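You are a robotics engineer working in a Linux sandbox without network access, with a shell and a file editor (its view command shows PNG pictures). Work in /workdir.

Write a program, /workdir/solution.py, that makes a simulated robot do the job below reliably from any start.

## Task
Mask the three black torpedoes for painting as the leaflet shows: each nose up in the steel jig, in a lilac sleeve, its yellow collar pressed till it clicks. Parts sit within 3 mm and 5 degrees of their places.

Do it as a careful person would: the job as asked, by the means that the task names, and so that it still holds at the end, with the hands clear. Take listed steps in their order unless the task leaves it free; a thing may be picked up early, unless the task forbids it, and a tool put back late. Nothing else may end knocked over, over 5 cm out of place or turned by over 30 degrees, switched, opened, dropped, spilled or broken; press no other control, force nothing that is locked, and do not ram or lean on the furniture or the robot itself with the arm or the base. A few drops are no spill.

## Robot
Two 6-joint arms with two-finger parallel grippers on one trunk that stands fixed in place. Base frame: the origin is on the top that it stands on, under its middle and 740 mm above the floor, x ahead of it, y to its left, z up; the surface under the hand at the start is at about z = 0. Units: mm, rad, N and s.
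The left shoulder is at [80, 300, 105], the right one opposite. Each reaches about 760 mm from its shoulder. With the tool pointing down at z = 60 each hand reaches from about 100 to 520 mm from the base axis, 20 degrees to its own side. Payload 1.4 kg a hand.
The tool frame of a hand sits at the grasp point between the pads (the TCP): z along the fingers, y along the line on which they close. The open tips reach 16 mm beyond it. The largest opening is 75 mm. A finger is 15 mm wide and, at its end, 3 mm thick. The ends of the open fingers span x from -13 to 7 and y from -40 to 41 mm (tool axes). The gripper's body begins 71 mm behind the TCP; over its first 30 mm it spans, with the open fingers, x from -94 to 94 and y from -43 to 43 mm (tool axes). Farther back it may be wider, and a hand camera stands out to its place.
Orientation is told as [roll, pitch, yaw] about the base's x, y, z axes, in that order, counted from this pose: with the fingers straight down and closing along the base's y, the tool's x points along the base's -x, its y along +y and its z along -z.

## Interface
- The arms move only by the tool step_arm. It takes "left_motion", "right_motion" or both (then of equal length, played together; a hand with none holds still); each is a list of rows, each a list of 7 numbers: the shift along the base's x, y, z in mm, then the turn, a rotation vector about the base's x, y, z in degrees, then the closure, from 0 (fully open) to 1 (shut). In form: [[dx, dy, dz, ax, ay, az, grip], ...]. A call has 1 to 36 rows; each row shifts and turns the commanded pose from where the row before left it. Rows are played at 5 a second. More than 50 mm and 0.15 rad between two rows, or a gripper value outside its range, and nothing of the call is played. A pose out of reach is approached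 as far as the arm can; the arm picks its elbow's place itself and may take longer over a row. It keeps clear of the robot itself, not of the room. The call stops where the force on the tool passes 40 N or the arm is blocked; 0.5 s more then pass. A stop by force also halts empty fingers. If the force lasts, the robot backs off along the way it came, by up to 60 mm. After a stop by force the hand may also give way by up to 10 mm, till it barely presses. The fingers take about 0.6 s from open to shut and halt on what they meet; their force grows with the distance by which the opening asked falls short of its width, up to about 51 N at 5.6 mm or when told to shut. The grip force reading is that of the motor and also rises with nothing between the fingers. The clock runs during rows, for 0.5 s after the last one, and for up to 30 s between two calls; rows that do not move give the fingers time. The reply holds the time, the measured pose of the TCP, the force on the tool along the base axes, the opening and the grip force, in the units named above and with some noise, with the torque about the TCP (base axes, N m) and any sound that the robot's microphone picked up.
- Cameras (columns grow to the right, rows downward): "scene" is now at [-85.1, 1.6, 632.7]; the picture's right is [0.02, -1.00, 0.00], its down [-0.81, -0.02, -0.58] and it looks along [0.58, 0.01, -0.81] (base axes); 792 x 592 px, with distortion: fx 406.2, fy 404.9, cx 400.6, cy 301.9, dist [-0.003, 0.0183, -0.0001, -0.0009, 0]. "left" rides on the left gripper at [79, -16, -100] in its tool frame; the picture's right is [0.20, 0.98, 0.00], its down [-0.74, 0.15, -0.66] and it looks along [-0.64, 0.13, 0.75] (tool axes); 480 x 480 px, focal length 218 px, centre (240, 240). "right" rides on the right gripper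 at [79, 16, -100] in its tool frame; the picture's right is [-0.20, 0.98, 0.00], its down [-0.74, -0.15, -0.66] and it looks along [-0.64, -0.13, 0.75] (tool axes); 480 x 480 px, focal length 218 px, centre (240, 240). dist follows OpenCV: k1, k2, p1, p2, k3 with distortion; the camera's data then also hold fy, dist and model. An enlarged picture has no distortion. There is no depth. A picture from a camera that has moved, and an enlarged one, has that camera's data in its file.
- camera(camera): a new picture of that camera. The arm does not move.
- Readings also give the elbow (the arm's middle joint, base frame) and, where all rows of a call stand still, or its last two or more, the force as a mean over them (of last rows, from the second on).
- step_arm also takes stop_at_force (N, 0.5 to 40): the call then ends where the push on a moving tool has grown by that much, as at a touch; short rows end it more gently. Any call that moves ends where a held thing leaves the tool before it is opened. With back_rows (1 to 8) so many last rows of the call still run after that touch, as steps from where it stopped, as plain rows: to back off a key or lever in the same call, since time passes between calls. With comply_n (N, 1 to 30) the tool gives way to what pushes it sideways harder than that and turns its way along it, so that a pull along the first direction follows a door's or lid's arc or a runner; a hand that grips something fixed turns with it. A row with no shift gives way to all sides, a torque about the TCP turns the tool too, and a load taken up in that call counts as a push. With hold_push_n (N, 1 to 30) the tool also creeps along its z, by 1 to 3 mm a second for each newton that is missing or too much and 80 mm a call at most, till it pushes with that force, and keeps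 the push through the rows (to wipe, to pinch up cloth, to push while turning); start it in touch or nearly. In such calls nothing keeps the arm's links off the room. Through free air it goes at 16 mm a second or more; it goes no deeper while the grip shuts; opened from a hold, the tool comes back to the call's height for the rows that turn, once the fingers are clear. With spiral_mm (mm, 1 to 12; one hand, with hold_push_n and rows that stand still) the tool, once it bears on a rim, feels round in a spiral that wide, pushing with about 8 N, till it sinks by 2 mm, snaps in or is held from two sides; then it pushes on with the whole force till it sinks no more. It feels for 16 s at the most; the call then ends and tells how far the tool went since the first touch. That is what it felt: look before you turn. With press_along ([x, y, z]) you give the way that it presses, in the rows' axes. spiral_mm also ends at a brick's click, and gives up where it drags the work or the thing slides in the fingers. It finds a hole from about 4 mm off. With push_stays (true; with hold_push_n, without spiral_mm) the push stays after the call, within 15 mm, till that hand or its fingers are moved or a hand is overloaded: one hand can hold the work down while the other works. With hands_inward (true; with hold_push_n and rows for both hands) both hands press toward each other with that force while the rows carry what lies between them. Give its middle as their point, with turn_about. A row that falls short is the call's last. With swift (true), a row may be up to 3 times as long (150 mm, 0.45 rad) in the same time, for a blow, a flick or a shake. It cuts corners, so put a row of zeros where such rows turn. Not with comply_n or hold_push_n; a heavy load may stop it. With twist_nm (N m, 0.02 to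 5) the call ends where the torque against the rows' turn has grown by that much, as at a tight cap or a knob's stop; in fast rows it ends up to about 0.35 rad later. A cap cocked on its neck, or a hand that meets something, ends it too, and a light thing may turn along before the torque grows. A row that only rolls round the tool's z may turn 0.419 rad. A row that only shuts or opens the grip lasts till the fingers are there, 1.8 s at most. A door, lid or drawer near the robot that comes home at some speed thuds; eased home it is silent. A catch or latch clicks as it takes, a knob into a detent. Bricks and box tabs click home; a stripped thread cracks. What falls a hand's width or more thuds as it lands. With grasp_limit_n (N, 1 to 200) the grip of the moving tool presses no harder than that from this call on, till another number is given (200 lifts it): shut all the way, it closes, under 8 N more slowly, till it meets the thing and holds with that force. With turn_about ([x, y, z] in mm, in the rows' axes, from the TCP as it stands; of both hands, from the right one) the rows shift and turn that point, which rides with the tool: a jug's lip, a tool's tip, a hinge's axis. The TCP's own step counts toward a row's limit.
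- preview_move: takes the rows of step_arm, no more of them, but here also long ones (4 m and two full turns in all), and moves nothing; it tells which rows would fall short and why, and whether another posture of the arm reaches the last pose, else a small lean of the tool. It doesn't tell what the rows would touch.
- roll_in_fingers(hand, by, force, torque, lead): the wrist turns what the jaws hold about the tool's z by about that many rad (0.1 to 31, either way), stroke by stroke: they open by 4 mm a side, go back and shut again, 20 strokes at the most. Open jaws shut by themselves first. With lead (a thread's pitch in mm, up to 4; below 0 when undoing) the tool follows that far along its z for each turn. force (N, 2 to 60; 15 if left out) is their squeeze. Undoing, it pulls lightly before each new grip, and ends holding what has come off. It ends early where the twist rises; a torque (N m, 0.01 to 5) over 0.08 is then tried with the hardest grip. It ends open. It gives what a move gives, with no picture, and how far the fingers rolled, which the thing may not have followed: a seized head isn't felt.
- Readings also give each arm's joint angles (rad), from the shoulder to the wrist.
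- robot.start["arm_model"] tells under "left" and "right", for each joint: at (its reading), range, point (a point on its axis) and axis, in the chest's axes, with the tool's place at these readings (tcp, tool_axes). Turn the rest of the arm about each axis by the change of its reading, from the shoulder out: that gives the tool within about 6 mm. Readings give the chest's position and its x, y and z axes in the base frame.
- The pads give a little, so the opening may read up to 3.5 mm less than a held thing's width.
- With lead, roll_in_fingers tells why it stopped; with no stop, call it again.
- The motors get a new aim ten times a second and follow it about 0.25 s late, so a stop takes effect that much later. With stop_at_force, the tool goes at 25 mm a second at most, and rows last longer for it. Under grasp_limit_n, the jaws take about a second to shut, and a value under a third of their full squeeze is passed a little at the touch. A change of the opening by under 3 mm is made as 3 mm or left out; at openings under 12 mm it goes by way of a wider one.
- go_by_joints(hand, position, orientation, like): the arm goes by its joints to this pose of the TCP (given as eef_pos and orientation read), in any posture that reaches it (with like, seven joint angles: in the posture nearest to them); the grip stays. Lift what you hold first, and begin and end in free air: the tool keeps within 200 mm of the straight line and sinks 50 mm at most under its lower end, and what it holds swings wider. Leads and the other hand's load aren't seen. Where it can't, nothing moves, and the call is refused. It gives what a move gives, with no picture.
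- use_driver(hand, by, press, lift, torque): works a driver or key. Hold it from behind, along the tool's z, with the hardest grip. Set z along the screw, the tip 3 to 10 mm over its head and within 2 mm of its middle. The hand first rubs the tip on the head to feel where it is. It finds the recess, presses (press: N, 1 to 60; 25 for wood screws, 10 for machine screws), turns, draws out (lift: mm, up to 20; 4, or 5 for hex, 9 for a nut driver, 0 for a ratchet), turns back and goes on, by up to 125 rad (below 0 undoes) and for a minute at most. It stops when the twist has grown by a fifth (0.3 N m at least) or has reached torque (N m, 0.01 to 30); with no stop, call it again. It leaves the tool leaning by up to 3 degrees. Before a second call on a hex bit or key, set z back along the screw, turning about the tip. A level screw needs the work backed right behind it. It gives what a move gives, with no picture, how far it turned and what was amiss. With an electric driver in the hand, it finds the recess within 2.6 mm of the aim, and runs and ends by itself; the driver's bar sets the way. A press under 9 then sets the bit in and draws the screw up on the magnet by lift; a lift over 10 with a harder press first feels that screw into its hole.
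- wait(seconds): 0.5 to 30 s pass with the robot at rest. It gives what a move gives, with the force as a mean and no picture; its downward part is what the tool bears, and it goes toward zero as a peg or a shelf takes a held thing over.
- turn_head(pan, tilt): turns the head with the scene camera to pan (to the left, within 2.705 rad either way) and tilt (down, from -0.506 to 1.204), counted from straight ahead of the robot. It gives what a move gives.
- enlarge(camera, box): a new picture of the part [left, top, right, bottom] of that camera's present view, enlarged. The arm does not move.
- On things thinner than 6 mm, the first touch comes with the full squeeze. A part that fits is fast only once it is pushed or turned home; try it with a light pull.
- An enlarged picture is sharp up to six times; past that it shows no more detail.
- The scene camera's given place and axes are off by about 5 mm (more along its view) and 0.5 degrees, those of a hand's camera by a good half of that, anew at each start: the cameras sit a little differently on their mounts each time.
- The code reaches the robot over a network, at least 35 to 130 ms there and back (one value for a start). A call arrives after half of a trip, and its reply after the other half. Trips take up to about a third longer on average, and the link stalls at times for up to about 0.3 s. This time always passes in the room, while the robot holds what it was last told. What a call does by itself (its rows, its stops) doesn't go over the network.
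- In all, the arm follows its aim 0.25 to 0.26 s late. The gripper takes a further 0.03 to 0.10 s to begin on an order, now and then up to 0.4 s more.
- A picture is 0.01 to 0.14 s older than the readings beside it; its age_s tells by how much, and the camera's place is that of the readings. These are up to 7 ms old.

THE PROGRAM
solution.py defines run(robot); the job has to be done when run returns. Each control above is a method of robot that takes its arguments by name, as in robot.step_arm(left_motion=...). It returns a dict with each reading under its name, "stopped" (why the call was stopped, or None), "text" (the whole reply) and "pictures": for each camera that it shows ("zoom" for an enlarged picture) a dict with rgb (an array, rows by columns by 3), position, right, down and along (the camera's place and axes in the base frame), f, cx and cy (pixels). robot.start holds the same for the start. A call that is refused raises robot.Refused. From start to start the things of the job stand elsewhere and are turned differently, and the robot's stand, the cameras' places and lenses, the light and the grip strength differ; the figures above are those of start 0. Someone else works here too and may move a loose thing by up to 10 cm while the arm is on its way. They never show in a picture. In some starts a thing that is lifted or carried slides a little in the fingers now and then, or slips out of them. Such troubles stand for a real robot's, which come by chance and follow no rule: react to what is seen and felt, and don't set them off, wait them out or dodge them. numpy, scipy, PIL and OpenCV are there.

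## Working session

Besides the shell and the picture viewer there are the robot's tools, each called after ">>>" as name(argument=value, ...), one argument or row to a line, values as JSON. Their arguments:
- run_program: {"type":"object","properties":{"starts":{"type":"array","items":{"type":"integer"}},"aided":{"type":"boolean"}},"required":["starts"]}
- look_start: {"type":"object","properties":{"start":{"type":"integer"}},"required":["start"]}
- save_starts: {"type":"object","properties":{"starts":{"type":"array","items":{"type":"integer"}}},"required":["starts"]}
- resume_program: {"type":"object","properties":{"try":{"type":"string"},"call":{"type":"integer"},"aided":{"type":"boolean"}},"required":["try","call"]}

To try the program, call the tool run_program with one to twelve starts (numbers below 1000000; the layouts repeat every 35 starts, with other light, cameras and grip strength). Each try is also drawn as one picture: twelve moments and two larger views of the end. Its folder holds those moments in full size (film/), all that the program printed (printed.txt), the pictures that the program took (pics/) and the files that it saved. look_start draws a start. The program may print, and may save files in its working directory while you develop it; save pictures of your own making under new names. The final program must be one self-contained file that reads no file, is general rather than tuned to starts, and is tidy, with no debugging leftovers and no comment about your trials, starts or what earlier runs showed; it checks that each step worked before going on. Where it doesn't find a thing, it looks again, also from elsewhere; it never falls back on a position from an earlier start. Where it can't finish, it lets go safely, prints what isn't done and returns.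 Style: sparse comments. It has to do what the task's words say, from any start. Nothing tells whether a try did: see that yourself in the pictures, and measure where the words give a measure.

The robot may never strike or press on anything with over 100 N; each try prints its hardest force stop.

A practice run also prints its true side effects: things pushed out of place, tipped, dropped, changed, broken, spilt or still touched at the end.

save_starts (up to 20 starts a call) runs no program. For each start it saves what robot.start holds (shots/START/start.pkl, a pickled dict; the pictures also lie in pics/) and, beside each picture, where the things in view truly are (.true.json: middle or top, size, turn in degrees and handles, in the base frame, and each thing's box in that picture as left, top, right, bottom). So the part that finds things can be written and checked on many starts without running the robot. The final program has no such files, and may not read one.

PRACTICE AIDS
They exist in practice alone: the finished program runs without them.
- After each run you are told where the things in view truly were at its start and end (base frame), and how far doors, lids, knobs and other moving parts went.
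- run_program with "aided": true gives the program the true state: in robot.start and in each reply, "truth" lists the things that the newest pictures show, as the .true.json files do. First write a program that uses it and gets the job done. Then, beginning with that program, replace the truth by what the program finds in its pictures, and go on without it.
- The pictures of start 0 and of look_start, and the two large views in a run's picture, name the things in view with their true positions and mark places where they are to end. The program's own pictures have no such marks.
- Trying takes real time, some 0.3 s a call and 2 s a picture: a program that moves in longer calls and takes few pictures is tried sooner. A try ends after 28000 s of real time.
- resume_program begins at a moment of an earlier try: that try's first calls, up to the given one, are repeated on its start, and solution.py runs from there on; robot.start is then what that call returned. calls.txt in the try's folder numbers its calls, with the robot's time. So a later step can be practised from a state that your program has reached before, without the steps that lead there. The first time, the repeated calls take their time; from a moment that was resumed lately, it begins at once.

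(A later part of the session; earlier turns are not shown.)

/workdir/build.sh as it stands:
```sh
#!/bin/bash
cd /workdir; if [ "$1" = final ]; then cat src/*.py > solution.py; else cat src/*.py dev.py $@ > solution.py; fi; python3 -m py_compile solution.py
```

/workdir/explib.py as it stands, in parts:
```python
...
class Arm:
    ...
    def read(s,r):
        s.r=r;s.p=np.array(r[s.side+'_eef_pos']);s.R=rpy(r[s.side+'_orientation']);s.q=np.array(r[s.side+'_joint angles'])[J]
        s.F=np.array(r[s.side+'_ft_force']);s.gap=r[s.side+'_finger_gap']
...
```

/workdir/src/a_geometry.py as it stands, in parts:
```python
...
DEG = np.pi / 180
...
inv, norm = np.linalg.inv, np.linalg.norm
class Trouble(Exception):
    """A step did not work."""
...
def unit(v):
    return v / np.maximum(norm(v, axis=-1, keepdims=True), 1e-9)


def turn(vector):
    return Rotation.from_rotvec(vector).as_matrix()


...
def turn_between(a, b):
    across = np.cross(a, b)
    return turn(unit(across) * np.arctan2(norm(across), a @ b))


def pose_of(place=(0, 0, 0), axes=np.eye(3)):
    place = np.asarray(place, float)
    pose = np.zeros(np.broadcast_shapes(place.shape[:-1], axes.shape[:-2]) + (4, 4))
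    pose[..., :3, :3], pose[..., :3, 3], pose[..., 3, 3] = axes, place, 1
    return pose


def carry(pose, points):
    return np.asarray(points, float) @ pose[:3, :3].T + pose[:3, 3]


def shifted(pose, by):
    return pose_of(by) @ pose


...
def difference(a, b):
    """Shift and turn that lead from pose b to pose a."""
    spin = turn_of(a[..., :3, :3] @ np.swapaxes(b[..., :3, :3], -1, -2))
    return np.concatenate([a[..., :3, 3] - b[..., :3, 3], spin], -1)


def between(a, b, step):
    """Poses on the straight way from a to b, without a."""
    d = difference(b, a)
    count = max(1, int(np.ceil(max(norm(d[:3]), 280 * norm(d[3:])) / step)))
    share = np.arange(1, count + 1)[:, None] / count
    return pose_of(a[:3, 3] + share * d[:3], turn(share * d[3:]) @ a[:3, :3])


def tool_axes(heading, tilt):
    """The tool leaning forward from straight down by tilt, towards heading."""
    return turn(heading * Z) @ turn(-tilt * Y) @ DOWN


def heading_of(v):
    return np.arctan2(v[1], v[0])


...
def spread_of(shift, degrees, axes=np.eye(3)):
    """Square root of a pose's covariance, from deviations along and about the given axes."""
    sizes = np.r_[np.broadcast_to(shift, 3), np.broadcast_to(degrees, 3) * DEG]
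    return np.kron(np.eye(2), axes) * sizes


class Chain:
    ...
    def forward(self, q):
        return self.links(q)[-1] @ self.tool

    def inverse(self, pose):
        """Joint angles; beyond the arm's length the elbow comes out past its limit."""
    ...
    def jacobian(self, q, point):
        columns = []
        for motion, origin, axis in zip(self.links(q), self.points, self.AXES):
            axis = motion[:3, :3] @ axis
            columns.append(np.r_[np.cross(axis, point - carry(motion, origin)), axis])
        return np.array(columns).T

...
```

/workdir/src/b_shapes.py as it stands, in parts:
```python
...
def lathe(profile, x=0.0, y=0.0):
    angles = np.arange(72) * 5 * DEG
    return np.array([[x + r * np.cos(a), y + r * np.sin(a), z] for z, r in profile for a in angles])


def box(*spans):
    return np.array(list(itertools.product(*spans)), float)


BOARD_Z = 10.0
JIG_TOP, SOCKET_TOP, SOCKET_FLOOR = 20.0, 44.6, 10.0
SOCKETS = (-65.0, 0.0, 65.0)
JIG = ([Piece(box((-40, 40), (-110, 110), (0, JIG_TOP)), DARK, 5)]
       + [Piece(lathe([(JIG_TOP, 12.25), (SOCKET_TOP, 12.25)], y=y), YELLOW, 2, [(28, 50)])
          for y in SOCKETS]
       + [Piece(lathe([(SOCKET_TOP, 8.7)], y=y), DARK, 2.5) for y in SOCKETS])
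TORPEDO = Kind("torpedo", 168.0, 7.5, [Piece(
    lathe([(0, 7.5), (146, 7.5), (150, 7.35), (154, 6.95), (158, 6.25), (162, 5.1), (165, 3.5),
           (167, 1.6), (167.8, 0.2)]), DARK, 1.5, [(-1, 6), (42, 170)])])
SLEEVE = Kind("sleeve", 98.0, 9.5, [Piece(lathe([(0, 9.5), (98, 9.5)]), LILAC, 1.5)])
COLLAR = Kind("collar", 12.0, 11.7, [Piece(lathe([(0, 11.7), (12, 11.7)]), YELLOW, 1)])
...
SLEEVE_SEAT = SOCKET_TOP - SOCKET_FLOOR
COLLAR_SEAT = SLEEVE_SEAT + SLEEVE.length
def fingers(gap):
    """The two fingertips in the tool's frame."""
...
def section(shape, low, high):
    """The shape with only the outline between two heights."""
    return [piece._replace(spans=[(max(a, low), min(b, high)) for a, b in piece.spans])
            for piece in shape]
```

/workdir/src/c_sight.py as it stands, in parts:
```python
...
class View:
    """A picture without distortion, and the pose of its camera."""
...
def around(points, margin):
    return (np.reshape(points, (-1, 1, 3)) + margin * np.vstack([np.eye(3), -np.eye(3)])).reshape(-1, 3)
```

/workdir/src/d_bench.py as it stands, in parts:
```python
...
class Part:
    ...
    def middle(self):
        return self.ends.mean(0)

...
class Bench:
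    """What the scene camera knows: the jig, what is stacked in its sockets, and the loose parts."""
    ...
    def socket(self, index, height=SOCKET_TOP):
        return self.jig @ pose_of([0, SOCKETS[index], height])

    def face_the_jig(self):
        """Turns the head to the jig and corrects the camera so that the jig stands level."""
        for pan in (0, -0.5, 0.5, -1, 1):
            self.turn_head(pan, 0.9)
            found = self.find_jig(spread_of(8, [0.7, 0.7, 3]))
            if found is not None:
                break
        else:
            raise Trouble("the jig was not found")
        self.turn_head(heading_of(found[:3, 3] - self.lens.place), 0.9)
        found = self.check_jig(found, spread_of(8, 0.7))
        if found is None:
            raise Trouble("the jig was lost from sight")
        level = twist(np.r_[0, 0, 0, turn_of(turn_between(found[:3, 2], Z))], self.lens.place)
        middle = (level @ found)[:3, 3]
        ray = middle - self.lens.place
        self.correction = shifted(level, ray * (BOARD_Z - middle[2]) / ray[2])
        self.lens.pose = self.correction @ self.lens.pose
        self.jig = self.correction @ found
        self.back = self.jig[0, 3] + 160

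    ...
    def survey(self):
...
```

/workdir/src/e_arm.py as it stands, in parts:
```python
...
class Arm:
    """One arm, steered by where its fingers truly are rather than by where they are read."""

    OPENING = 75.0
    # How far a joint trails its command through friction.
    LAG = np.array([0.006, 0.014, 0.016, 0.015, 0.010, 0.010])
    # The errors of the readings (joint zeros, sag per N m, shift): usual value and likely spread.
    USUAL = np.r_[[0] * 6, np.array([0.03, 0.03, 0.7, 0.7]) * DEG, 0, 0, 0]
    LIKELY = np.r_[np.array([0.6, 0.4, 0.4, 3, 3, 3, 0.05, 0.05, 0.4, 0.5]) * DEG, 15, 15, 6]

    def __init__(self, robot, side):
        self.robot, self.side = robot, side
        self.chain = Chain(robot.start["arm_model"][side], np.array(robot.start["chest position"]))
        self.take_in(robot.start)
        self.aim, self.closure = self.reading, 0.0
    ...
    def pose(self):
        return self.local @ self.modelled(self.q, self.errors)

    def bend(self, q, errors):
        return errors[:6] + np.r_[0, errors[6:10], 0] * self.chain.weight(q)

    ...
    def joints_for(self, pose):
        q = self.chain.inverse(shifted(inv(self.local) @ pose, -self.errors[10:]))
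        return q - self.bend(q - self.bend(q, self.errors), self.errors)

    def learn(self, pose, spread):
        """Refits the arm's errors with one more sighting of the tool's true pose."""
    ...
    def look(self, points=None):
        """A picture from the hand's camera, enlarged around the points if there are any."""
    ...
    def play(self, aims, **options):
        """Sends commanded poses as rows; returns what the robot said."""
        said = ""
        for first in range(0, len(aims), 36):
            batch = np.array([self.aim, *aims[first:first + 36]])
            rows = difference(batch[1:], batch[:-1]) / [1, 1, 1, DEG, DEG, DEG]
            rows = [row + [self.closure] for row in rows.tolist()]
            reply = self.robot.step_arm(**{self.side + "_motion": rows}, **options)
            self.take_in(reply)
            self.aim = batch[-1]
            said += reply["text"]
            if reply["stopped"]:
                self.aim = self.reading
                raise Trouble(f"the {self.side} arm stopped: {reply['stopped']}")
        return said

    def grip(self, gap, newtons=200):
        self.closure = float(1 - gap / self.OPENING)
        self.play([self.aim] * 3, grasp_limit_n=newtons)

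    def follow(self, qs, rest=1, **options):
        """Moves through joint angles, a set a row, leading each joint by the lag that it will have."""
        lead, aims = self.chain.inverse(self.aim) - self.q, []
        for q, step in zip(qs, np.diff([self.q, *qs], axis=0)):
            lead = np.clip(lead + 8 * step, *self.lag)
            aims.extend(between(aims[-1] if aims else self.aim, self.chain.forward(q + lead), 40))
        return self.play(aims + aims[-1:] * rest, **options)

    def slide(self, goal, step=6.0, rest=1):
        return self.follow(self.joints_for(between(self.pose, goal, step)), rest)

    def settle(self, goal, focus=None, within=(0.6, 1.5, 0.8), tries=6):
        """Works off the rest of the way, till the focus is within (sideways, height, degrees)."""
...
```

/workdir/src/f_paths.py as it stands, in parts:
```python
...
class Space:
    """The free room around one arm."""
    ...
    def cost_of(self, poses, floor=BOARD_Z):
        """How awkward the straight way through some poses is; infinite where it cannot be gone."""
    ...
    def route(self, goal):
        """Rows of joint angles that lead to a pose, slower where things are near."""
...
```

View /tmp/m.png

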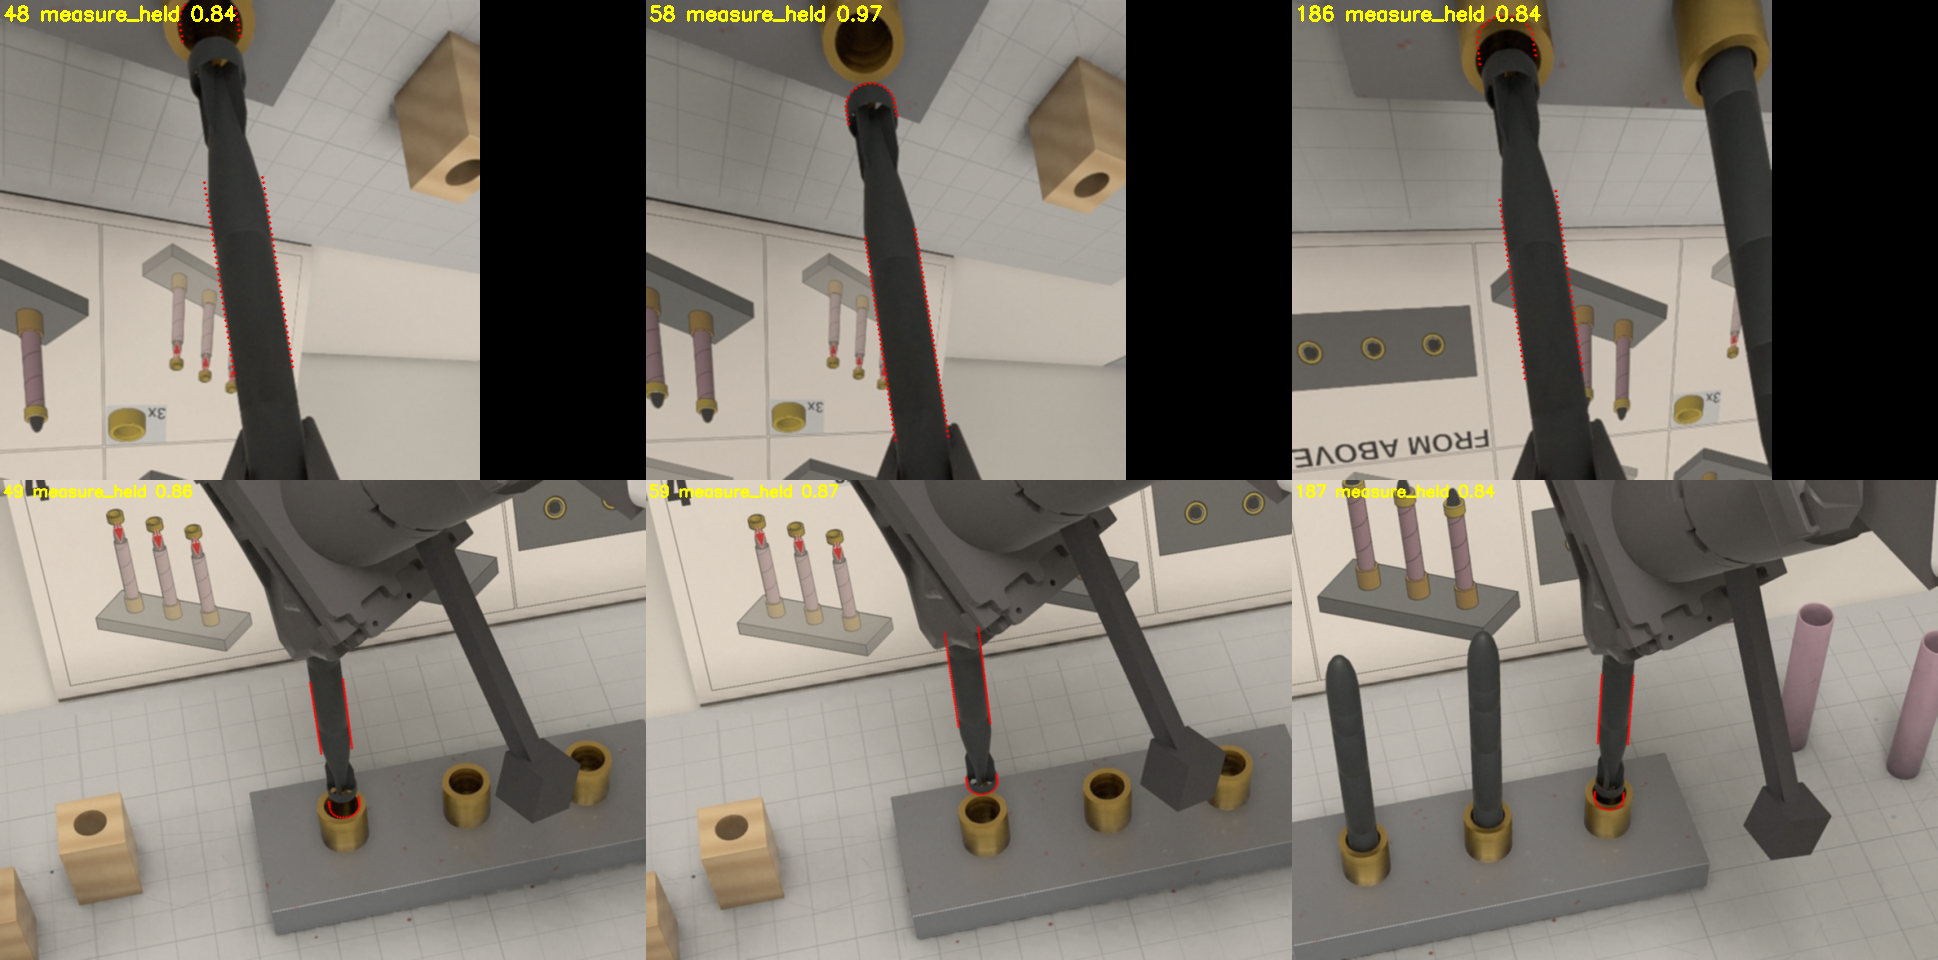

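```bash
cd /workdir && python3 - <<'EOF'
import re
def sub(path,a,b):
    s=open(path).read();assert a in s,(path,a);open(path,'w').write(s.replace(a,b))
sub('src/b_shapes.py','20.0, 44.6, 10.0','20.0, 44.6, 6.0')
sub('src/e_arm.py','''    # The errors of the readings''','''    STIFFNESS = np.array([80, 80, 80, 40, 10, 10]) * 1000.0
    # The errors of the readings''')
sub('src/e_arm.py','''        said = ""
        for first in range''','''        said = ""
        aims = [pose for a, b in zip([self.aim, *aims], aims) for pose in between(a, b, 40)]
        for first in range''')
sub('src/e_arm.py','''    def follow(self, qs, rest=1, **options):
        """Moves through joint angles, a set a row, leading each joint by the lag that it will have."""
        lead, aims = self.chain.inverse(self.aim) - self.q, []
        for q, step in zip(qs, np.diff([self.q, *qs], axis=0)):
            lead = np.clip(lead + 8 * step, *self.lag)
            aims.extend(between(aims[-1] if aims else self.aim, self.chain.forward(q + lead), 40))
        return self.play(aims + aims[-1:] * rest, **options)
''','''    def relax(self):
        self.play(between(self.aim, self.reading, 12))

    def thrust(self, force, point):
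        """How far the joints have to be commanded beyond their place to push with a force."""
        q = self.q
        return force @ self.chain.jacobian(q + self.bend(q, self.errors), point)[:3] / self.STIFFNESS

    def follow(self, qs, rest=1, thrust=0.0):
        """Moves through joint angles, a set a row, leading each joint by the lag that it will have."""
        lead, aims = self.chain.inverse(self.aim) - self.q - thrust, []
        for q, step in zip(qs, np.diff([self.q, *qs], axis=0)):
            lead = np.clip(lead + 8 * step, *self.lag)
            aims.append(self.chain.forward(q + lead + thrust))
        return self.play(aims + aims[-1:] * rest)
''')
EOF
head -c 1500 runs/006_start2/calls.txt; tail -c 1500 runs/006_start2/printed.txt
```

```text
1 4.5 s step_arm
2 8.9 s step_arm
3 11.6 s step_arm
4 11.7 s enlarge
5 14.7 s step_arm
6 14.8 s enlarge
7 16.2 s turn_head
8 16.4 s camera
9 16.5 s enlarge
10 16.7 s enlarge
11 18.2 s turn_head
12 18.3 s camera
13 18.5 s enlarge
14 18.8 s enlarge
15 19.0 s enlarge
16 19.2 s enlarge
17 19.4 s enlarge
18 19.5 s enlarge
19 20.3 s enlarge
20 21.0 s enlarge
21 21.8 s enlarge
22 22.0 s enlarge
23 22.2 s enlarge
24 22.4 s enlarge
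25 22.6 s enlarge
26 22.9 s enlarge
27 23.2 s enlarge
28 28.1 s step_arm
29 28.2 s enlarge
30 30.9 s step_arm
31 31.0 s enlarge
32 33.5 s step_arm
33 33.6 s enlarge
34 35.6 s step_arm
35 38.8 s step_arm
36 38.9 s enlarge
37 39.9 s step_arm
38 42.3 s step_arm
39 42.5 s enlarge
40 43.5 s step_arm
41 44.5 s step_arm
42 45.5 s step_arm
43 46.6 s step_arm
44 48.6 s step_arm
45 51.8 s step_arm
46 57.4 s step_arm
47 57.5 s enlarge
48 57.7 s enlarge
49 57.9 s enlarge
50 59.5 s step_arm
51 60.6 s step_arm
52 61.6 s step_arm
53 62.6 s step_arm
54 63.6 s step_arm
55 64.7 s step_arm
56 65.7 s step_arm
57 65.8 s enlarge
58 66.0 s enlarge
59 66.1 s enlarge
60 68.2 s step_arm
61 69.2 s step_arm
62 70.2 s step_arm
63 71.4 s step_arm
64 72.4 s step_arm
65 73.4 s step_arm
66 74.5 s step_arm
67 74.6 s enlarge
68 74.8 s enlarge
69 74.9 s enlarge
70 76.0 s step_arm
71 77.0 s step_arm
72 78.0 s step_arm
73 79.0 s step_arm
74 80.0 s step_arm
75 81.1 s step_arm
76 82.5 s step_arm
77 83.9 s step_arm
78 85.3 s step_arm
79 86.8 s step_arm
80 88.2 s step_arm
81 89.8 s step_arm
82 91.8Traceback (most recent call last):
  File "<frozen runpy>", line 203, in _run_module_as_main
  File "<frozen runpy>", line 88, in _run_code
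  File "solution.py", line 1203, in run
    try: _run(Spy(robot))
         ~~~~^^^^^^^^^^^^
  File "solution.py", line 1143, in run
    Job(robot).work()
    ~~~~~~~~~~~~~~~^^
  File "solution.py", line 1132, in work
    self.place(plan, self.pick(plan))
    ~~~~~~~~~~^^^^^^^^^^^^^^^^^^^^^^^
  File "solution.py", line 1107, in place
    arm.play([arm.reading] * 2)
    ~~~~~~~~^^^^^^^^^^^^^^^^^^^
  File "solution.py", line 713, in play
    reply = self.robot.step_arm(**{self.side + "_motion": rows}, **options)
  File "solution.py", line 1156, in call
    r=getattr(s.r,name)(**kw);s.n+=1
           ~~~~~~~~~~~~^^
Refused: row 1 steps farther than a row can; nothing moved
```

```bash
cd /workdir && grep -n "SOCKET_FLOOR =" src/b_shapes.py && sed -n 1,12p src/e_arm.py && sed -n 66,112p src/e_arm.py && ls . runs src
```

```text
20:JIG_TOP, SOCKET_TOP, SOCKET_FLOOR = 20.0, 44.6, 6.0
# ---------------------------------------------------------------- arms

class Arm:
    """One arm, steered by where its fingers truly are rather than by where they are read."""

    OPENING = 75.0
    # How far a joint trails its command through friction.
    LAG = np.array([0.006, 0.014, 0.016, 0.015, 0.010, 0.010])
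    STIFFNESS = np.array([80, 80, 80, 40, 10, 10]) * 1000.0
    # The errors of the readings (joint zeros, sag per N m, shift): usual value and likely spread.
    USUAL = np.r_[[0] * 6, np.array([0.03, 0.03, 0.7, 0.7]) * DEG, 0, 0, 0]
    LIKELY = np.r_[np.array([0.6, 0.4, 0.4, 3, 3, 3, 0.05, 0.05, 0.4, 0.5]) * DEG, 15, 15, 6]
        """A picture from the hand's camera, enlarged around the points if there are any."""
        lens = View(self.lens)
        lens.pose = self.pose @ self.mount
        view = View(snap(self.robot, self.side, lens, points))
        self.reading = view.pose @ inv(self.bracket)
        view.pose = self.pose @ self.mount
        return view

    def play(self, aims, **options):
        """Sends commanded poses as rows; returns what the robot said."""
        said = ""
        aims = [pose for a, b in zip([self.aim, *aims], aims) for pose in between(a, b, 40)]
        for first in range(0, len(aims), 36):
            batch = np.array([self.aim, *aims[first:first + 36]])
            rows = difference(batch[1:], batch[:-1]) / [1, 1, 1, DEG, DEG, DEG]
            rows = [row + [self.closure] for row in rows.tolist()]
            reply = self.robot.step_arm(**{self.side + "_motion": rows}, **options)
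            self.take_in(reply)
            self.aim = batch[-1]
            said += reply["text"]
            if reply["stopped"]:
                self.aim = self.reading
                raise Trouble(f"the {self.side} arm stopped: {reply['stopped']}")
        return said

    def grip(self, gap, newtons=200):
        self.closure = float(1 - gap / self.OPENING)
        self.play([self.aim] * 3, grasp_limit_n=newtons)

    def relax(self):
        self.play(between(self.aim, self.reading, 12))

    def thrust(self, force, point):
        """How far the joints have to be commanded beyond their place to push with a force."""
        q = self.q
        return force @ self.chain.jacobian(q + self.bend(q, self.errors), point)[:3] / self.STIFFNESS

    def follow(self, qs, rest=1, thrust=0.0):
        """Moves through joint angles, a set a row, leading each joint by the lag that it will have."""
        lead, aims = self.chain.inverse(self.aim) - self.q - thrust, []
        for q, step in zip(qs, np.diff([self.q, *qs], axis=0)):
            lead = np.clip(lead + 8 * step, *self.lag)
            aims.append(self.chain.forward(q + lead + thrust))
        return self.play(aims + aims[-1:] * rest)

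    def slide(self, goal, step=6.0, rest=1):
        return self.follow(self.joints_for(between(self.pose, goal, step)), rest)
.:
__pycache__
build.sh
dev.py
devlib.py
e1.py
e2.py
explib.py
kin.py
mont.py
pics
pics.py
runs
shapefit.py
shots
solution.py
src
start0
vis.py

runs:
003_start0
004_start2
005_start2
006_start2

src:
a_geometry.py
b_shapes.py
c_sight.py
d_bench.py
e_arm.py
f_paths.py
g_job.py
```

```bash
cd /workdir && mkdir -p old && mv src/g_job.py old/g_job_v1.py && python3 - <<'EOF'
def sub(path,a,b):
    s=open(path).read();assert a in s,(path,a);open(path,'w').write(s.replace(a,b))
sub('src/d_bench.py','''    def face_the_jig(self):''','''    def seat(self, kind, index):
        """Where a part belongs, and the height over that at which it starts to go on."""
        if kind is TORPEDO:
            return self.socket(index, SOCKET_FLOOR), SOCKET_TOP - SOCKET_FLOOR
        height = SLEEVE_SEAT if kind is SLEEVE else COLLAR_SEAT
        return self.stacks[index]["torpedo"].pose @ pose_of(height * Z), TORPEDO.length - height

    def face_the_jig(self):''')
EOF
cat > src/g_hand.py <<'EOF'

# ---------------------------------------------------------------- hands at the bench

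Plan = namedtuple("Plan", "cost hand part index grasp standoff lift heading")
SQUEEZE = {"torpedo": 35, "sleeve": 6, "collar": 45}
# Ways to hold a part: the tool's angle to its axis, the TCP's place along and behind it, a cost.
STANDING = {"torpedo": [(45, 110, 0, 0), (50, 105, 0, 0.2), (56, 96, 0, 1.5), (62, 90, 0, 3)],
            "sleeve": [(45, 78, 0, 0), (52, 78, 0, 0.3), (35, 82, 0, 0.5), (60, 78, 0, 1.5)],
            "collar": [(tilt, 19.5, 3, abs(tilt - 24) / 8) for tilt in (24, 30, 36, 15, 42)]}
LYING = {"torpedo": [(70, 88, 11.5, 0), (64, 89, 11.5, 0.5)],
         "sleeve": [(70, 62, 9.5, 0), (64, 62, 9.5, 0.5)],
         "collar": [(70, 9, 8, 0), (64, 10, 8, 0.5)]}


def retreat_from(pose, kind):
    """The pose from which the hand comes in to a standing part, and to which it leaves."""
    ahead = unit(np.cross(pose[:3, 1], Z))
    return shifted(pose, 48 * Z - 8 * ahead if kind is COLLAR else 25 * Z - 42 * ahead)


class Hand(Arm):
    """An arm that finds its way by what its camera sees of the bench."""

    def __init__(self, robot, side, bench):
        super().__init__(robot, side)
        self.bench, self.other, self.held = bench, None, None

    def space(self, gap=None, without=()):
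        obstacles = ([], []) if self.bench.jig is None else self.bench.obstacles(without)
        return Space(self, self.other, obstacles, self.gap if gap is None else gap, self.held)

    def travel(self, goal):
        self.follow(self.space().route(goal), rest=2)

    def park(self):
        heading = np.sign(self.chain.base[1]) * 20 * DEG
        place = self.chain.base * [1, 1, 0] + turn(heading * Z) @ [225, 0, 330]
        self.local = np.eye(4)
        if norm(self.pose[:3, 3] - place) > 30:
            self.travel(pose_of(place, tool_axes(heading, 52 * DEG)))

    def rise(self):
        """Straight up out of whatever the hand starts among; the wrist has to tilt for that."""
        start = self.pose
        outward = turn(self.q[0] * Z) @ X
        top = pose_of([*start[:2, 3], 320], turn(50 * DEG * np.cross(outward, Z)) @ start[:3, :3])
        way = between(start, top, 4)
        self.follow(self.joints_for(np.array([*way[:7], *way[8:-1:5], top])), rest=0)

    def find_fingers(self):
        """Measures where the camera truly sits on the hand."""
        view = self.look(carry(self.pose, box((-40, 10), (-60, 60), (-30, 22))))
        found = fit(view, fingers(self.gap), self.pose, spread_of(4, 0))
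        if found.match < 0.45:
            raise Trouble(f"the {self.side} camera does not show the fingers")
        self.mount = inv(found.pose) @ view.pose

    def sight_jig(self):
        """Measures the hand's true pose against the jig."""
        view = self.look()
        spread = spread_of(3, 1) if self.sightings else spread_of(10, 4)
        found = fit(view, JIG, self.bench.jig, spread, view.place)
        found = fit(view, JIG, found.pose, spread_of(3, 1), self.pose[:3, 3])
        if found.match < 0.5 or found.seen < 0.25:
            return False
        self.learn(self.bench.jig @ inv(found.pose) @ self.pose, found.spread)
        return True

    def calibrate(self):
        jig = self.bench.jig[:3, 3]
        ahead = heading_of(jig - self.chain.base)
        spots = [(70, 265, 0, 38), (30, 190, 15, 42), (70, 150, -15, 30), (120, 265, 0, 38),
                 (80, 230, 20, 42), (80, 230, -20, 42), (160, 265, 0, 38), (130, 200, 0, 35)]
        for back, z, aside, tilt in spots:
            heading = ahead + aside * DEG
            goal = pose_of(jig + turn(heading * Z) @ [-back, 0, z - jig[2]],
                           tool_axes(heading, tilt * DEG))
            if len(self.sightings) < 3 and self.space().cost_of([goal]) < 3:
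                self.travel(goal)
                self.sight_jig()
        if not self.sightings:
            raise Trouble(f"the {self.side} camera does not show the jig")

    def anchor(self, part, shape):
        """Corrects the hand's pose by where its camera sees a part of known pose."""
        low, high = max(shape[0].spans[0][0], 0), min(shape[0].spans[-1][1], part.kind.length)
        view = self.look(around(carry(part.pose, [low * Z, high * Z]), part.kind.radius + 14))
        found = fit(view, shape, part.pose, spread_of([3, 3, 2], 0.4), self.pose[:3, 3])
        if found.match < 0.55:
            raise Trouble(f"the {part.kind.name} is not where it was")
        self.local = part.pose @ inv(found.pose) @ self.local

    def plan_placing(self, kind, index, hold):
        """The cost and the heading of the best way to put a part on, held in that way."""
        seat, mouth = self.bench.seat(kind, index)
        space = self.space(2 * kind.radius + 18, without=self.bench.stacks[index].values())
        ahead = heading_of(seat[:3, 3] - self.chain.base)
        sight = heading_of(seat[:3, 3] - self.bench.lens.place)
        options = []
        for heading in ahead + np.arange(-36, 37, 12) * DEG:
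            home = seat @ pose_of(axes=turn((heading - heading_of(seat[:3, 0])) * Z)) @ hold
            way = [shifted(home, (mouth + HOVER[kind.name]) * Z), home, retreat_from(home, kind)]
            blind = max(0, 32 - abs(heading - sight) / DEG) / 10
            options.append((space.cost_of(way) + blind ** 2, heading))
        return min(options)

    def plans(self, parts, index):
        """The ways to take one of the parts to a socket."""
        placings = {}
        for part in parts:
            kind = part.kind
            space = self.space(2 * kind.radius + 22, without=[part])
            ahead = heading_of(part.middle - self.chain.base) - heading_of(part.pose[:3, 0])
            for way in (STANDING if part.upright else LYING)[kind.name]:
                tilt, height, back, cost = way
                hold = pose_of([-back, 0, height], tool_axes(0, tilt * DEG))
                if way not in placings:
                    placings[way] = self.plan_placing(kind, index, hold)
                placing, heading = placings[way]
                if placing == np.inf:
                    continue
                for aside in np.arange(-105, 106, 15) * DEG if part.upright else [0]:
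                    grasp = pose_of(axes=turn((ahead + aside) * Z)) @ hold if part.upright else hold
                    at = part.pose @ grasp
                    standoff = retreat_from(at, kind) if part.upright else shifted(at, 50 * Z)
                    lift = shifted(at, (68 if kind is TORPEDO else 40) * Z)
                    total = cost + placing + aside ** 2 / 2 + space.cost_of([standoff, at, lift], -15)
                    if total < np.inf:
                        yield Plan(total, self, part, index, grasp, standoff, lift, heading)

    def pick(self, plan):
        part = plan.part
        width, at = 2 * part.kind.radius, part.pose @ plan.grasp
        self.grip(width + 22)
        self.travel(plan.standoff)
        self.anchor(part, part.shape)
        self.slide(plan.standoff)
        low = at[2, 3] < BOARD_Z + 25
        near = shifted(at, 6 * Z) if low else at
        self.slide(near, 7)
        self.anchor(part, part.shape)
        if low:
            self.settle(near, within=(1, 2, 1), tries=2)
            self.slide(at, 2)
        self.settle(at, within=(0.9, 0.8 if low else 2, 1), tries=4)
        self.grip(0, SQUEEZE[part.kind.name])
        if not -5 < self.gap - width < 2:
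            raise Trouble(f"the {part.kind.name} is not between the fingers")
        self.held = Part(part.kind, inv(self.pose) @ part.pose)
        self.held.pose[1, 3] -= carry(self.held.pose, plan.grasp[2, 3] * Z)[1]
        self.bench.loose.remove(part)
        self.slide(plan.lift, 6)

    def measure_held(self, afresh):
        """Finds the part in the fingers, by the hand's camera and then the scene camera."""
        kind = self.held.kind
        top = kind.length + 1 if kind is COLLAR else inv(self.held.pose)[2, 3] - 18
        # Close over its socket, a torpedo's tail cannot be told from the dark bore.
        shape = section(kind.shape, 10 if kind is TORPEDO and not afresh else -1, top)
        ends = around(carry(self.pose @ self.held.pose, [0 * Z, top * Z]), kind.radius + 12)
        spread = (spread_of([3, 0.5, 3], [0.7, 3, 0.7], self.pose[:3, :3]) if afresh
                  else spread_of(0.4, 0.2))
        near = fit(self.look(ends), shape, self.pose @ self.held.pose, spread, self.pose[:3, 3])
        if near.match < 0.4:
            raise Trouble(f"the {kind.name} does not show in the fingers")
        far = fit(self.bench.look(ends), shape, near.pose, near.spread, self.pose[:3, 3], 0.2)
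        self.held.pose = inv(self.pose) @ (far if far.match > 0.4 else near).pose

EOF
cat > src/h_fitting.py <<'EOF'

# ---------------------------------------------------------------- fitting a part

HOVER = {"torpedo": 30, "sleeve": 18, "collar": 18}


class Fitting:
    """Brings the part in a hand home. Heights are those of its foot over its seat."""

    def __init__(self, plan):
        self.hand, self.kind, self.heading = plan.hand, plan.part.kind, plan.heading
        self.stack = self.hand.bench.stacks[plan.index]
        self.seat, self.mouth = self.hand.bench.seat(self.kind, plan.index)

    @property
    def foot(self):
        return (self.hand.pose @ self.hand.held.pose)[:3, 3]

    @property
    def offset(self):
        return carry(inv(self.seat), self.foot)

    def tool_at(self, height, aside=(0, 0)):
        held = self.hand.held.pose
        axes = tool_axes(self.heading, np.arccos(-held[2, 2]))
        axes = turn_between(axes @ held[:3, 2], self.seat[:3, 2]) @ axes
        return pose_of(carry(self.seat, [*aside, height]) - axes @ held[:3, 3], axes)

    def locate(self, afresh):
        if self.kind is TORPEDO:
            self.hand.sight_jig()
        else:
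            bare = 140 if self.kind is COLLAR else 110
            self.hand.anchor(self.stack["torpedo"], section(TORPEDO.shape, bare, 200))
        self.hand.measure_held(afresh)

    def lower(self, height, step):
        return self.hand.slide(self.tool_at(height), step)

    def centre(self, height, within, tries):
        self.hand.settle(self.tool_at(height), self.foot, (within, 2, 1), tries)

    def feel_for_the_bore(self):
        """Circles the tail on the socket's rim under a light push."""
        thrust = self.hand.thrust(-3 * Z, self.foot)
        for radius in (1.5, 3, 4.5):
            if self.offset[2] > self.mouth - 4:
                circle = [self.tool_at(self.mouth - 2, point[:2]) for point in lathe([(0, radius)])[::6]]
                self.hand.follow(self.hand.joints_for(np.array(circle)), thrust=thrust)

    def enter(self):
        """Starts the part into its socket or over the nose."""
        for _ in range(4):
            self.locate(afresh=True)
            self.lower(self.mouth + 5, 5)
            self.locate(afresh=False)
            self.centre(self.mouth + 4, 0.5 if self.kind is TORPEDO else 1.2, 3)
            self.lower(self.mouth - (6 if self.kind is TORPEDO else 16), 2.5)
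            if self.kind is TORPEDO:
                self.feel_for_the_bore()
            if self.offset[2] < self.mouth - (4 if self.kind is TORPEDO else 10):
                return
            self.lower(self.mouth + HOVER[self.kind.name], 5)
        raise Trouble(f"the {self.kind.name} does not go on")

    def press(self):
        """Pushes the collar down ever harder till it clicks."""
        for newtons in range(6, 35, 4):
            if "click" in self.hand.push(-newtons * self.seat[:3, 2], self.foot):
                return
        raise Trouble("the collar does not click")

    def complete(self):
        hand = self.hand
        hand.travel(self.tool_at(self.mouth + HOVER[self.kind.name]))
        self.enter()
        self.lower(6, 6)
        said = self.lower(-3, 2.5)
        if self.kind is COLLAR and "click" not in said:
            self.press()
        hand.relax()
        hand.grip(2 * self.kind.radius + 18, SQUEEZE[self.kind.name])
        hand.held = None
        self.stack[self.kind.name] = Part(self.kind, self.seat)
        hand.slide(retreat_from(hand.pose, self.kind), 8)

EOF
cat > src/i_job.py <<'EOF'

# ---------------------------------------------------------------- the job

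class Job:
    def __init__(self, robot):
        self.robot = robot
        self.bench = Bench(robot)
        left, right = self.hands = [Hand(robot, side, self.bench) for side in ("left", "right")]
        left.other, right.other = right, left

    def get_ready(self):
        for hand in self.hands:
            hand.rise()
        for hand in self.hands:
            hand.park()
            hand.find_fingers()
        self.bench.face_the_jig()

    def plan(self, kind, indices):
        parts = [part for part in self.bench.loose if part.kind is kind]
        plans = []
        for hand in self.hands:
            index = max(indices, key=lambda k: norm(self.bench.socket(k)[:3, 3] - hand.chain.base))
            plans += hand.plans(parts, index)
        if not plans:
            raise Trouble(f"no {kind.name} within reach")
        return min(plans, key=lambda plan: plan.cost)

    def step(self):
        """Puts one more part in place; returns whether all was done already."""
        self.bench.survey()
        for kind in (TORPEDO, SLEEVE, COLLAR):
            indices = [k for k, stack in enumerate(self.bench.stacks) if kind.name not in stack]
            if indices:
                break
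        else:
            return True
        plan = self.plan(kind, indices)
        while not plan.hand.sightings:
            plan.hand.calibrate()
            plan = self.plan(kind, indices)
        plan.hand.other.park()
        plan.hand.pick(plan)
        Fitting(plan).complete()
        plan.hand.park()
        return False

    def work(self):
        for _ in range(10):
            if self.step():
                return


def run(robot):
    job = Job(robot)
    job.get_ready()
    job.work()
EOF
python3 - <<'EOF'
def sub(path,a,b):
    s=open(path).read();assert a in s,(path,a);open(path,'w').write(s.replace(a,b))
sub('/workdir/src/e_arm.py','''    def follow(self, qs,''','''    def push(self, force, point):
        thrust = self.thrust(force, point)
        aim = self.chain.forward(self.q + thrust + np.clip(thrust, *self.lag))
        return self.play([*between(self.aim, aim, 6), aim])

    def follow(self, qs,''')
EOF
cat > dev.py <<'EOF'

# ---- dev hooks
import pickle,time,sys,os,traceback
np.set_printoptions(precision=1,suppress=True,linewidth=170,floatmode='fixed')
LOG=[];MOVES=[];LAST={}
DD=np.array([1,1,1,DEG,DEG,DEG])
OUT=open('dev.txt','w')
def say(*a): print('[%d %.0fs]'%(LAST['spy'].n,LAST.get('t',0)),*a,file=OUT,flush=True)
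class Spy:
    def __init__(s,robot): s.r=robot;s.start=robot.start;s.Refused=robot.Refused;s.n=0;LAST['truth']=robot.start.get('truth');LAST['spy']=s
    def __getattr__(s,name):
        def call(**kw):
            r=getattr(s.r,name)(**kw);s.n+=1
            if 'truth' in r: LAST['truth']=r['truth']
            if 'time_s' in r: LAST['t']=r['time_s'];LAST['r']=r
            if name=='step_arm':
                extra=[l for l in r['text'].split('\n') if not l.startswith(('left_','right_','time_s','chest','head pan','left joints','right joints'))]
                extra=[l for l in extra if 'mean' not in l]
                if extra or r['stopped']: say('   !!',r['stopped'],extra)
            return r
        return call
G=globals()
NAMED=['TORPEDO','SLEEVE','COLLAR','Job','Hand','Arm','Bench','Part','View','Chain','Plan','Fitting','Piece','Kind']
class Pk(pickle.Pickler):
    def persistent_id(s,o):
        if o is LAST['spy']: return 'spy'
        for n in NAMED:
            if o is G[n]: return n
class Upk(pickle.Unpickler):
    def persistent_load(s,n): return LAST['spy'] if n=='spy' else G[n]
def checkpoint(tag,*objs):
    os.makedirs('state',exist_ok=True)
    lens=LAST['job'].bench.lens
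    if hasattr(lens,'rgb'): del lens.rgb,lens.colours
    with open('state/%d.pkl'%LAST['spy'].n,'wb') as f: Pk(f).dump((tag,LAST['job'])+objs)
    say('CHECKPOINT',tag)
def truth(word,near):
    T=[t for t in (LAST.get('truth') or []) if word in t['name']]
    if not T: return ''
    t=min(T,key=lambda t:norm(t['centre']-near));return 'TRUE %s t%s %s'%(np.array(t['centre']).astype(int),t.get('tilt'),t['foot_top_z'][0])
_snap=snap
def snap(*a):
    p=_snap(*a);p['n']=LAST['spy'].n
    LOG.append(dict(n=p['n'],cam=a[1],png=cv2.imencode('.jpg',p['rgb'],[1,96,cv2.IMWRITE_JPEG_SAMPLING_FACTOR,cv2.IMWRITE_JPEG_SAMPLING_FACTOR_444])[1],pic={k:x for k,x in p.items() if k!='rgb'},pose=View(p).pose,fits=[],truth=LAST.get('truth'),tag=sys._getframe(2).f_code.co_name))
    return p
_vi=View.__init__
def vi(s,p,*a): _vi(s,p,*a);s.n=p.get('n')
View.__init__=vi
_fit=fit
def fit(view,shape,pose,spread,*a,**k):
    f=_fit(view,shape,pose,spread,*a,**k);who=sys._getframe(1).f_code.co_name
    for e in LOG[::-1]:
        if e['n']==view.n:
            e['pose']=view.pose.copy();e['fits'].append(dict(who=who,shape=[(p.points,)+tuple(p[1:]) for p in shape],pose0=pose.copy(),spread=spread,a=a,k=k,pose=f.pose,match=f.match,seen=f.seen));break
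    if who not in('settled_fit','check_jig','inspect'): say('       fit',who,'%.2f %.2f'%(f.match,f.seen),difference(f.pose,pose)/DD)
    return f
def hook(cls,name,after=None,before=None):
    old=getattr(cls,name)
    def new(s,*a,**k):
        if before: before(s,*a)
        t=time.process_time();r=old(s,*a,**k)
        if after: after(s,r,time.process_time()-t,*a)
        return r
    setattr(cls,name,new)
def _sv(b,r,t,*a):
    say('SURVEY %.1fs'%t,b.jig[:2,3],' '.join('%s%s%s'%(p.kind.name[0],'' if p.upright else '-lying',p.middle.round().astype(int)) for p in b.loose))
    say('   stacks',' | '.join(' '.join('%s %.1f'%(n[0],p.pose[2,3])+(str(p.pose[:2,2]/DEG) if n[0]=='t' else '') for n,p in s.items()) for s in b.stacks))
def show(tag,f=None):
    f=f or LAST['fitting'];h=f.hand
    if h.held is None: return
    P=h.pose@h.held.pose;D=inv(f.seat)@P
    say('  ',tag,D[:3,3],'mouth %.1f'%(D[2,3]-f.mouth),'lean',D[:2,2]/DEG,'F',h.force,'gap',h.gap,truth(f.kind.name,carry(P,f.kind.length/2*Z)))
hook(Bench,'survey',_sv)
hook(Job,'__init__',lambda j,*a:LAST.update(job=j))
hook(Job,'step',before=lambda j:checkpoint('step'))
def _bf(f): LAST['fitting']=f;checkpoint('fit',f)
hook(Fitting,'complete',before=_bf)
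for _n in ('locate','lower','centre','feel_for_the_bore'): hook(Fitting,_n,lambda f,r,t,*a,_n=_n:show(_n+(' %.0f'%a[0] if a else ''),f))
hook(Arm,'push',lambda h,r,t,*a:show('push %.0f'%norm(a[0])))
hook(Arm,'relax',lambda h,r,t,*a:show('relax'))
hook(Arm,'grip',lambda h,r,t,*a:say('   grip',a,'gap',h.gap,'N',LAST['r'][h.side+'_grip_force']))
hook(Arm,'play',lambda h,r,t,*a:MOVES.append(dict(n=LAST['spy'].n,side=h.side,qa=h.chain.inverse(h.aim),q=h.q,F=h.force,T=np.array(LAST['r'][h.side+'_ft_torque']),J=h.chain.jacobian(h.q,h.reading[:3,3]),pose=h.pose,gap=h.gap,truth=LAST.get('truth'))))
hook(Hand,'measure_held',lambda h,r,t,*a:say('       held: tcp in part',inv(h.held.pose)[:3,3],'tilt %.1f'%(np.arccos(-h.held.pose[2,2])/DEG)))
hook(Job,'plan',lambda j,p,t,*a:say('PLAN %.1fs cost %.1f'%(t,p.cost),p.hand.side,p.part.kind.name,p.part.middle,'socket',p.index,'tilt %.0f'%(np.arccos(-p.grasp[2,2])/DEG),'head %.0f -> %.0f'%(heading_of(np.cross(p.standoff[:3,1],Z))/DEG,p.heading/DEG)))
_ti=Trouble.__init__
def ti(s,*a): _ti(s,*a);say('TROUBLE',*a)
Trouble.__init__=ti
_run=run
RESUME=None
def run(robot):
    t=time.time();spy=Spy(robot)
    try:
        if RESUME:
            spy.n=int(os.path.basename(RESUME)[:-4]);tag,job,*o=Upk(open(RESUME,'rb')).load();LAST['job']=job
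            resumed(tag,job,*o)
        else: _run(spy)
    except Exception: say(traceback.format_exc());raise
    finally:
        say('END real %.0fs cpu %.0fs'%(time.time()-t,time.process_time()));pickle.dump(LOG,open('log.pkl','wb'));pickle.dump(MOVES,open('moves.pkl','wb'))
def resumed(tag,job,*o):
    if tag=='fit': o[0].complete();o[0].hand.park()
    job.work()
EOF
./build.sh
```

```text
(no output)
```

>>> run_program(
  starts=[2,3],
  aided=true,
)

```text
start 2: the program crashed; ended at 349 s after 261 calls; force stops 0; side effects: mask collar0 is still touched; picture: runs/007_start2/film.png
truly, at the start (base frame, mm): primed torpedo middle [407.0, 80.0, 94.0], turned -90.0 degrees; lilac masking sleeve middle [437.0, -300.0, 59.0], turned -90.0 degrees; primed torpedo middle [372.0, 135.0, 94.0], turned -90.0 degrees; lilac masking sleeve middle [402.0, -355.0, 59.0], turned -90.0 degrees; primed torpedo middle [337.0, 190.0, 94.0], turned -90.0 degrees; lilac masking sleeve middle [367.0, -410.0, 59.0], turned -90.0 degrees; yellow masking collar middle [258.0, -348.0, 16.0], turned -93.0 degrees; yellow masking collar middle [226.0, -157.0, 16.0], turned -74.0 degrees; yellow masking collar middle [203.0, -213.0, 16.0], turned 36.0 degrees; spray jig middle [387.0, -110.0, 33.0], turned -90.0 degrees; masking board middle [357.0, -110.0, 28.0], turned -90.0 degrees; leaflet middle [642.0, -110.0, 133.0], turned -90.0 degrees; blue tray middle [247.0, 635.0, 13.0], turned -90.0 degrees
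truly, at the end (base frame, mm): primed torpedo middle [387.0, -45.0, 100.0], turned -117.0 degrees; lilac masking sleeve middle [387.0, -175.0, 105.0], turned -59.0 degrees; primed torpedo middle [386.0, -110.0, 100.0], turned -132.0 degrees; lilac masking sleeve middle [387.0, -110.0, 105.0], turned -54.0 degrees; primed torpedo middle [387.0, -175.0, 100.0], turned -118.0 degrees; lilac masking sleeve middle [387.0, -45.0, 105.0], turned -59.0 degrees; yellow masking collar middle [257.0, -348.0, 16.0], turned -85.0 degrees; yellow masking collar middle [226.0, -157.0, 16.0], turned -74.0 degrees; yellow masking collar middle [203.0, -213.0, 16.0], turned 37.0 degrees; masking board middle [357.0, -110.0, 28.0], turned -90.0 degrees; spray jig middle [387.0, -110.0, 33.0], turned -90.0 degrees; blue tray middle [247.0, 635.0, 13.0], turned -90.0 degrees; leaflet middle [642.0, -110.0, 133.0], turned -90.0 degrees
Traceback (most recent call last):
  File "solution.py", line 1317, in run
    else: _run(spy)
          ~~~~^^^^^
  File "solution.py", line 1221, in run
    job.work()
    ~~~~~~~~^^
  File "solution.py", line 1214, in work
    if self.step():
       ~~~~~~~~~^^
  File "solution.py", line 1282, in new
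    t=time.process_time();r=old(s,*a,**k)
                            ~~~^^^^^^^^^^
  File "solution.py", line 1207, in step
    plan.hand.pick(plan)
    ~~~~~~~~~~~~~~^^^^^^
  File "solution.py", line 1058, in pick
    raise Trouble(f"the {part.kind.name} is not between the fingers")
<run_path>.Trouble: the collar is not between the fingers

start 3: the program crashed; ended at 348 s after 259 calls; force stops 0; side effects: mask collar2 is still touched; picture: runs/007_start3/film.png
truly, at the start (base frame, mm): primed torpedo middle [407.0, 130.0, 94.0], turned -90.0 degrees; lilac masking sleeve middle [437.0, -250.0, 59.0], turned -90.0 degrees; primed torpedo middle [372.0, 185.0, 94.0], turned -90.0 degrees; lilac masking sleeve middle [402.0, -306.0, 59.0], turned -88.0 degrees; primed torpedo middle [337.0, 240.0, 94.0], turned -90.0 degrees; lilac masking sleeve middle [367.0, -360.0, 59.0], turned -90.0 degrees; yellow masking collar middle [189.0, -192.0, 16.0], turned -24.0 degrees; yellow masking collar middle [312.0, -416.0, 16.0], turned -32.0 degrees; yellow masking collar middle [203.0, 20.0, 16.0], turned -109.0 degrees; spray jig middle [387.0, -60.0, 33.0], turned -90.0 degrees; masking board middle [357.0, -60.0, 28.0], turned -90.0 degrees; leaflet middle [647.0, -57.0, 133.0], turned -89.0 degrees; blue tray middle [247.0, 685.0, 13.0], turned -90.0 degrees
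truly, at the end (base frame, mm): primed torpedo middle [387.0, 5.0, 100.0], turned -115.0 degrees; lilac masking sleeve middle [387.0, -125.0, 105.0], turned -70.0 degrees; primed torpedo middle [387.0, -60.0, 100.0], turned -135.0 degrees; lilac masking sleeve middle [388.0, -60.0, 105.0], turned -75.0 degrees; primed torpedo middle [387.0, -125.0, 100.0], turned -149.0 degrees; lilac masking sleeve middle [388.0, 5.0, 105.0], turned -54.0 degrees; yellow masking collar middle [189.0, -192.0, 16.0], turned -24.0 degrees; yellow masking collar middle [202.0, 21.0, 16.0], turned -112.0 degrees; masking board middle [357.0, -60.0, 28.0], turned -90.0 degrees; spray jig middle [387.0, -60.0, 33.0], turned -90.0 degrees; blue tray middle [247.0, 685.0, 13.0], turned -90.0 degrees; leaflet middle [647.0, -57.0, 133.0], turned -89.0 degrees
Traceback (most recent call last):
  File "solution.py", line 1317, in run
    else: _run(spy)
          ~~~~^^^^^
  File "solution.py", line 1221, in run
    job.work()
    ~~~~~~~~^^
  File "solution.py", line 1214, in work
    if self.step():
       ~~~~~~~~~^^
  File "solution.py", line 1282, in new
    t=time.process_time();r=old(s,*a,**k)
                            ~~~^^^^^^^^^^
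  File "solution.py", line 1207, in step
    plan.hand.pick(plan)
    ~~~~~~~~~~~~~~^^^^^^
  File "solution.py", line 1058, in pick
    raise Trouble(f"the {part.kind.name} is not between the fingers")
<run_path>.Trouble: the collar is not between the fingers
```

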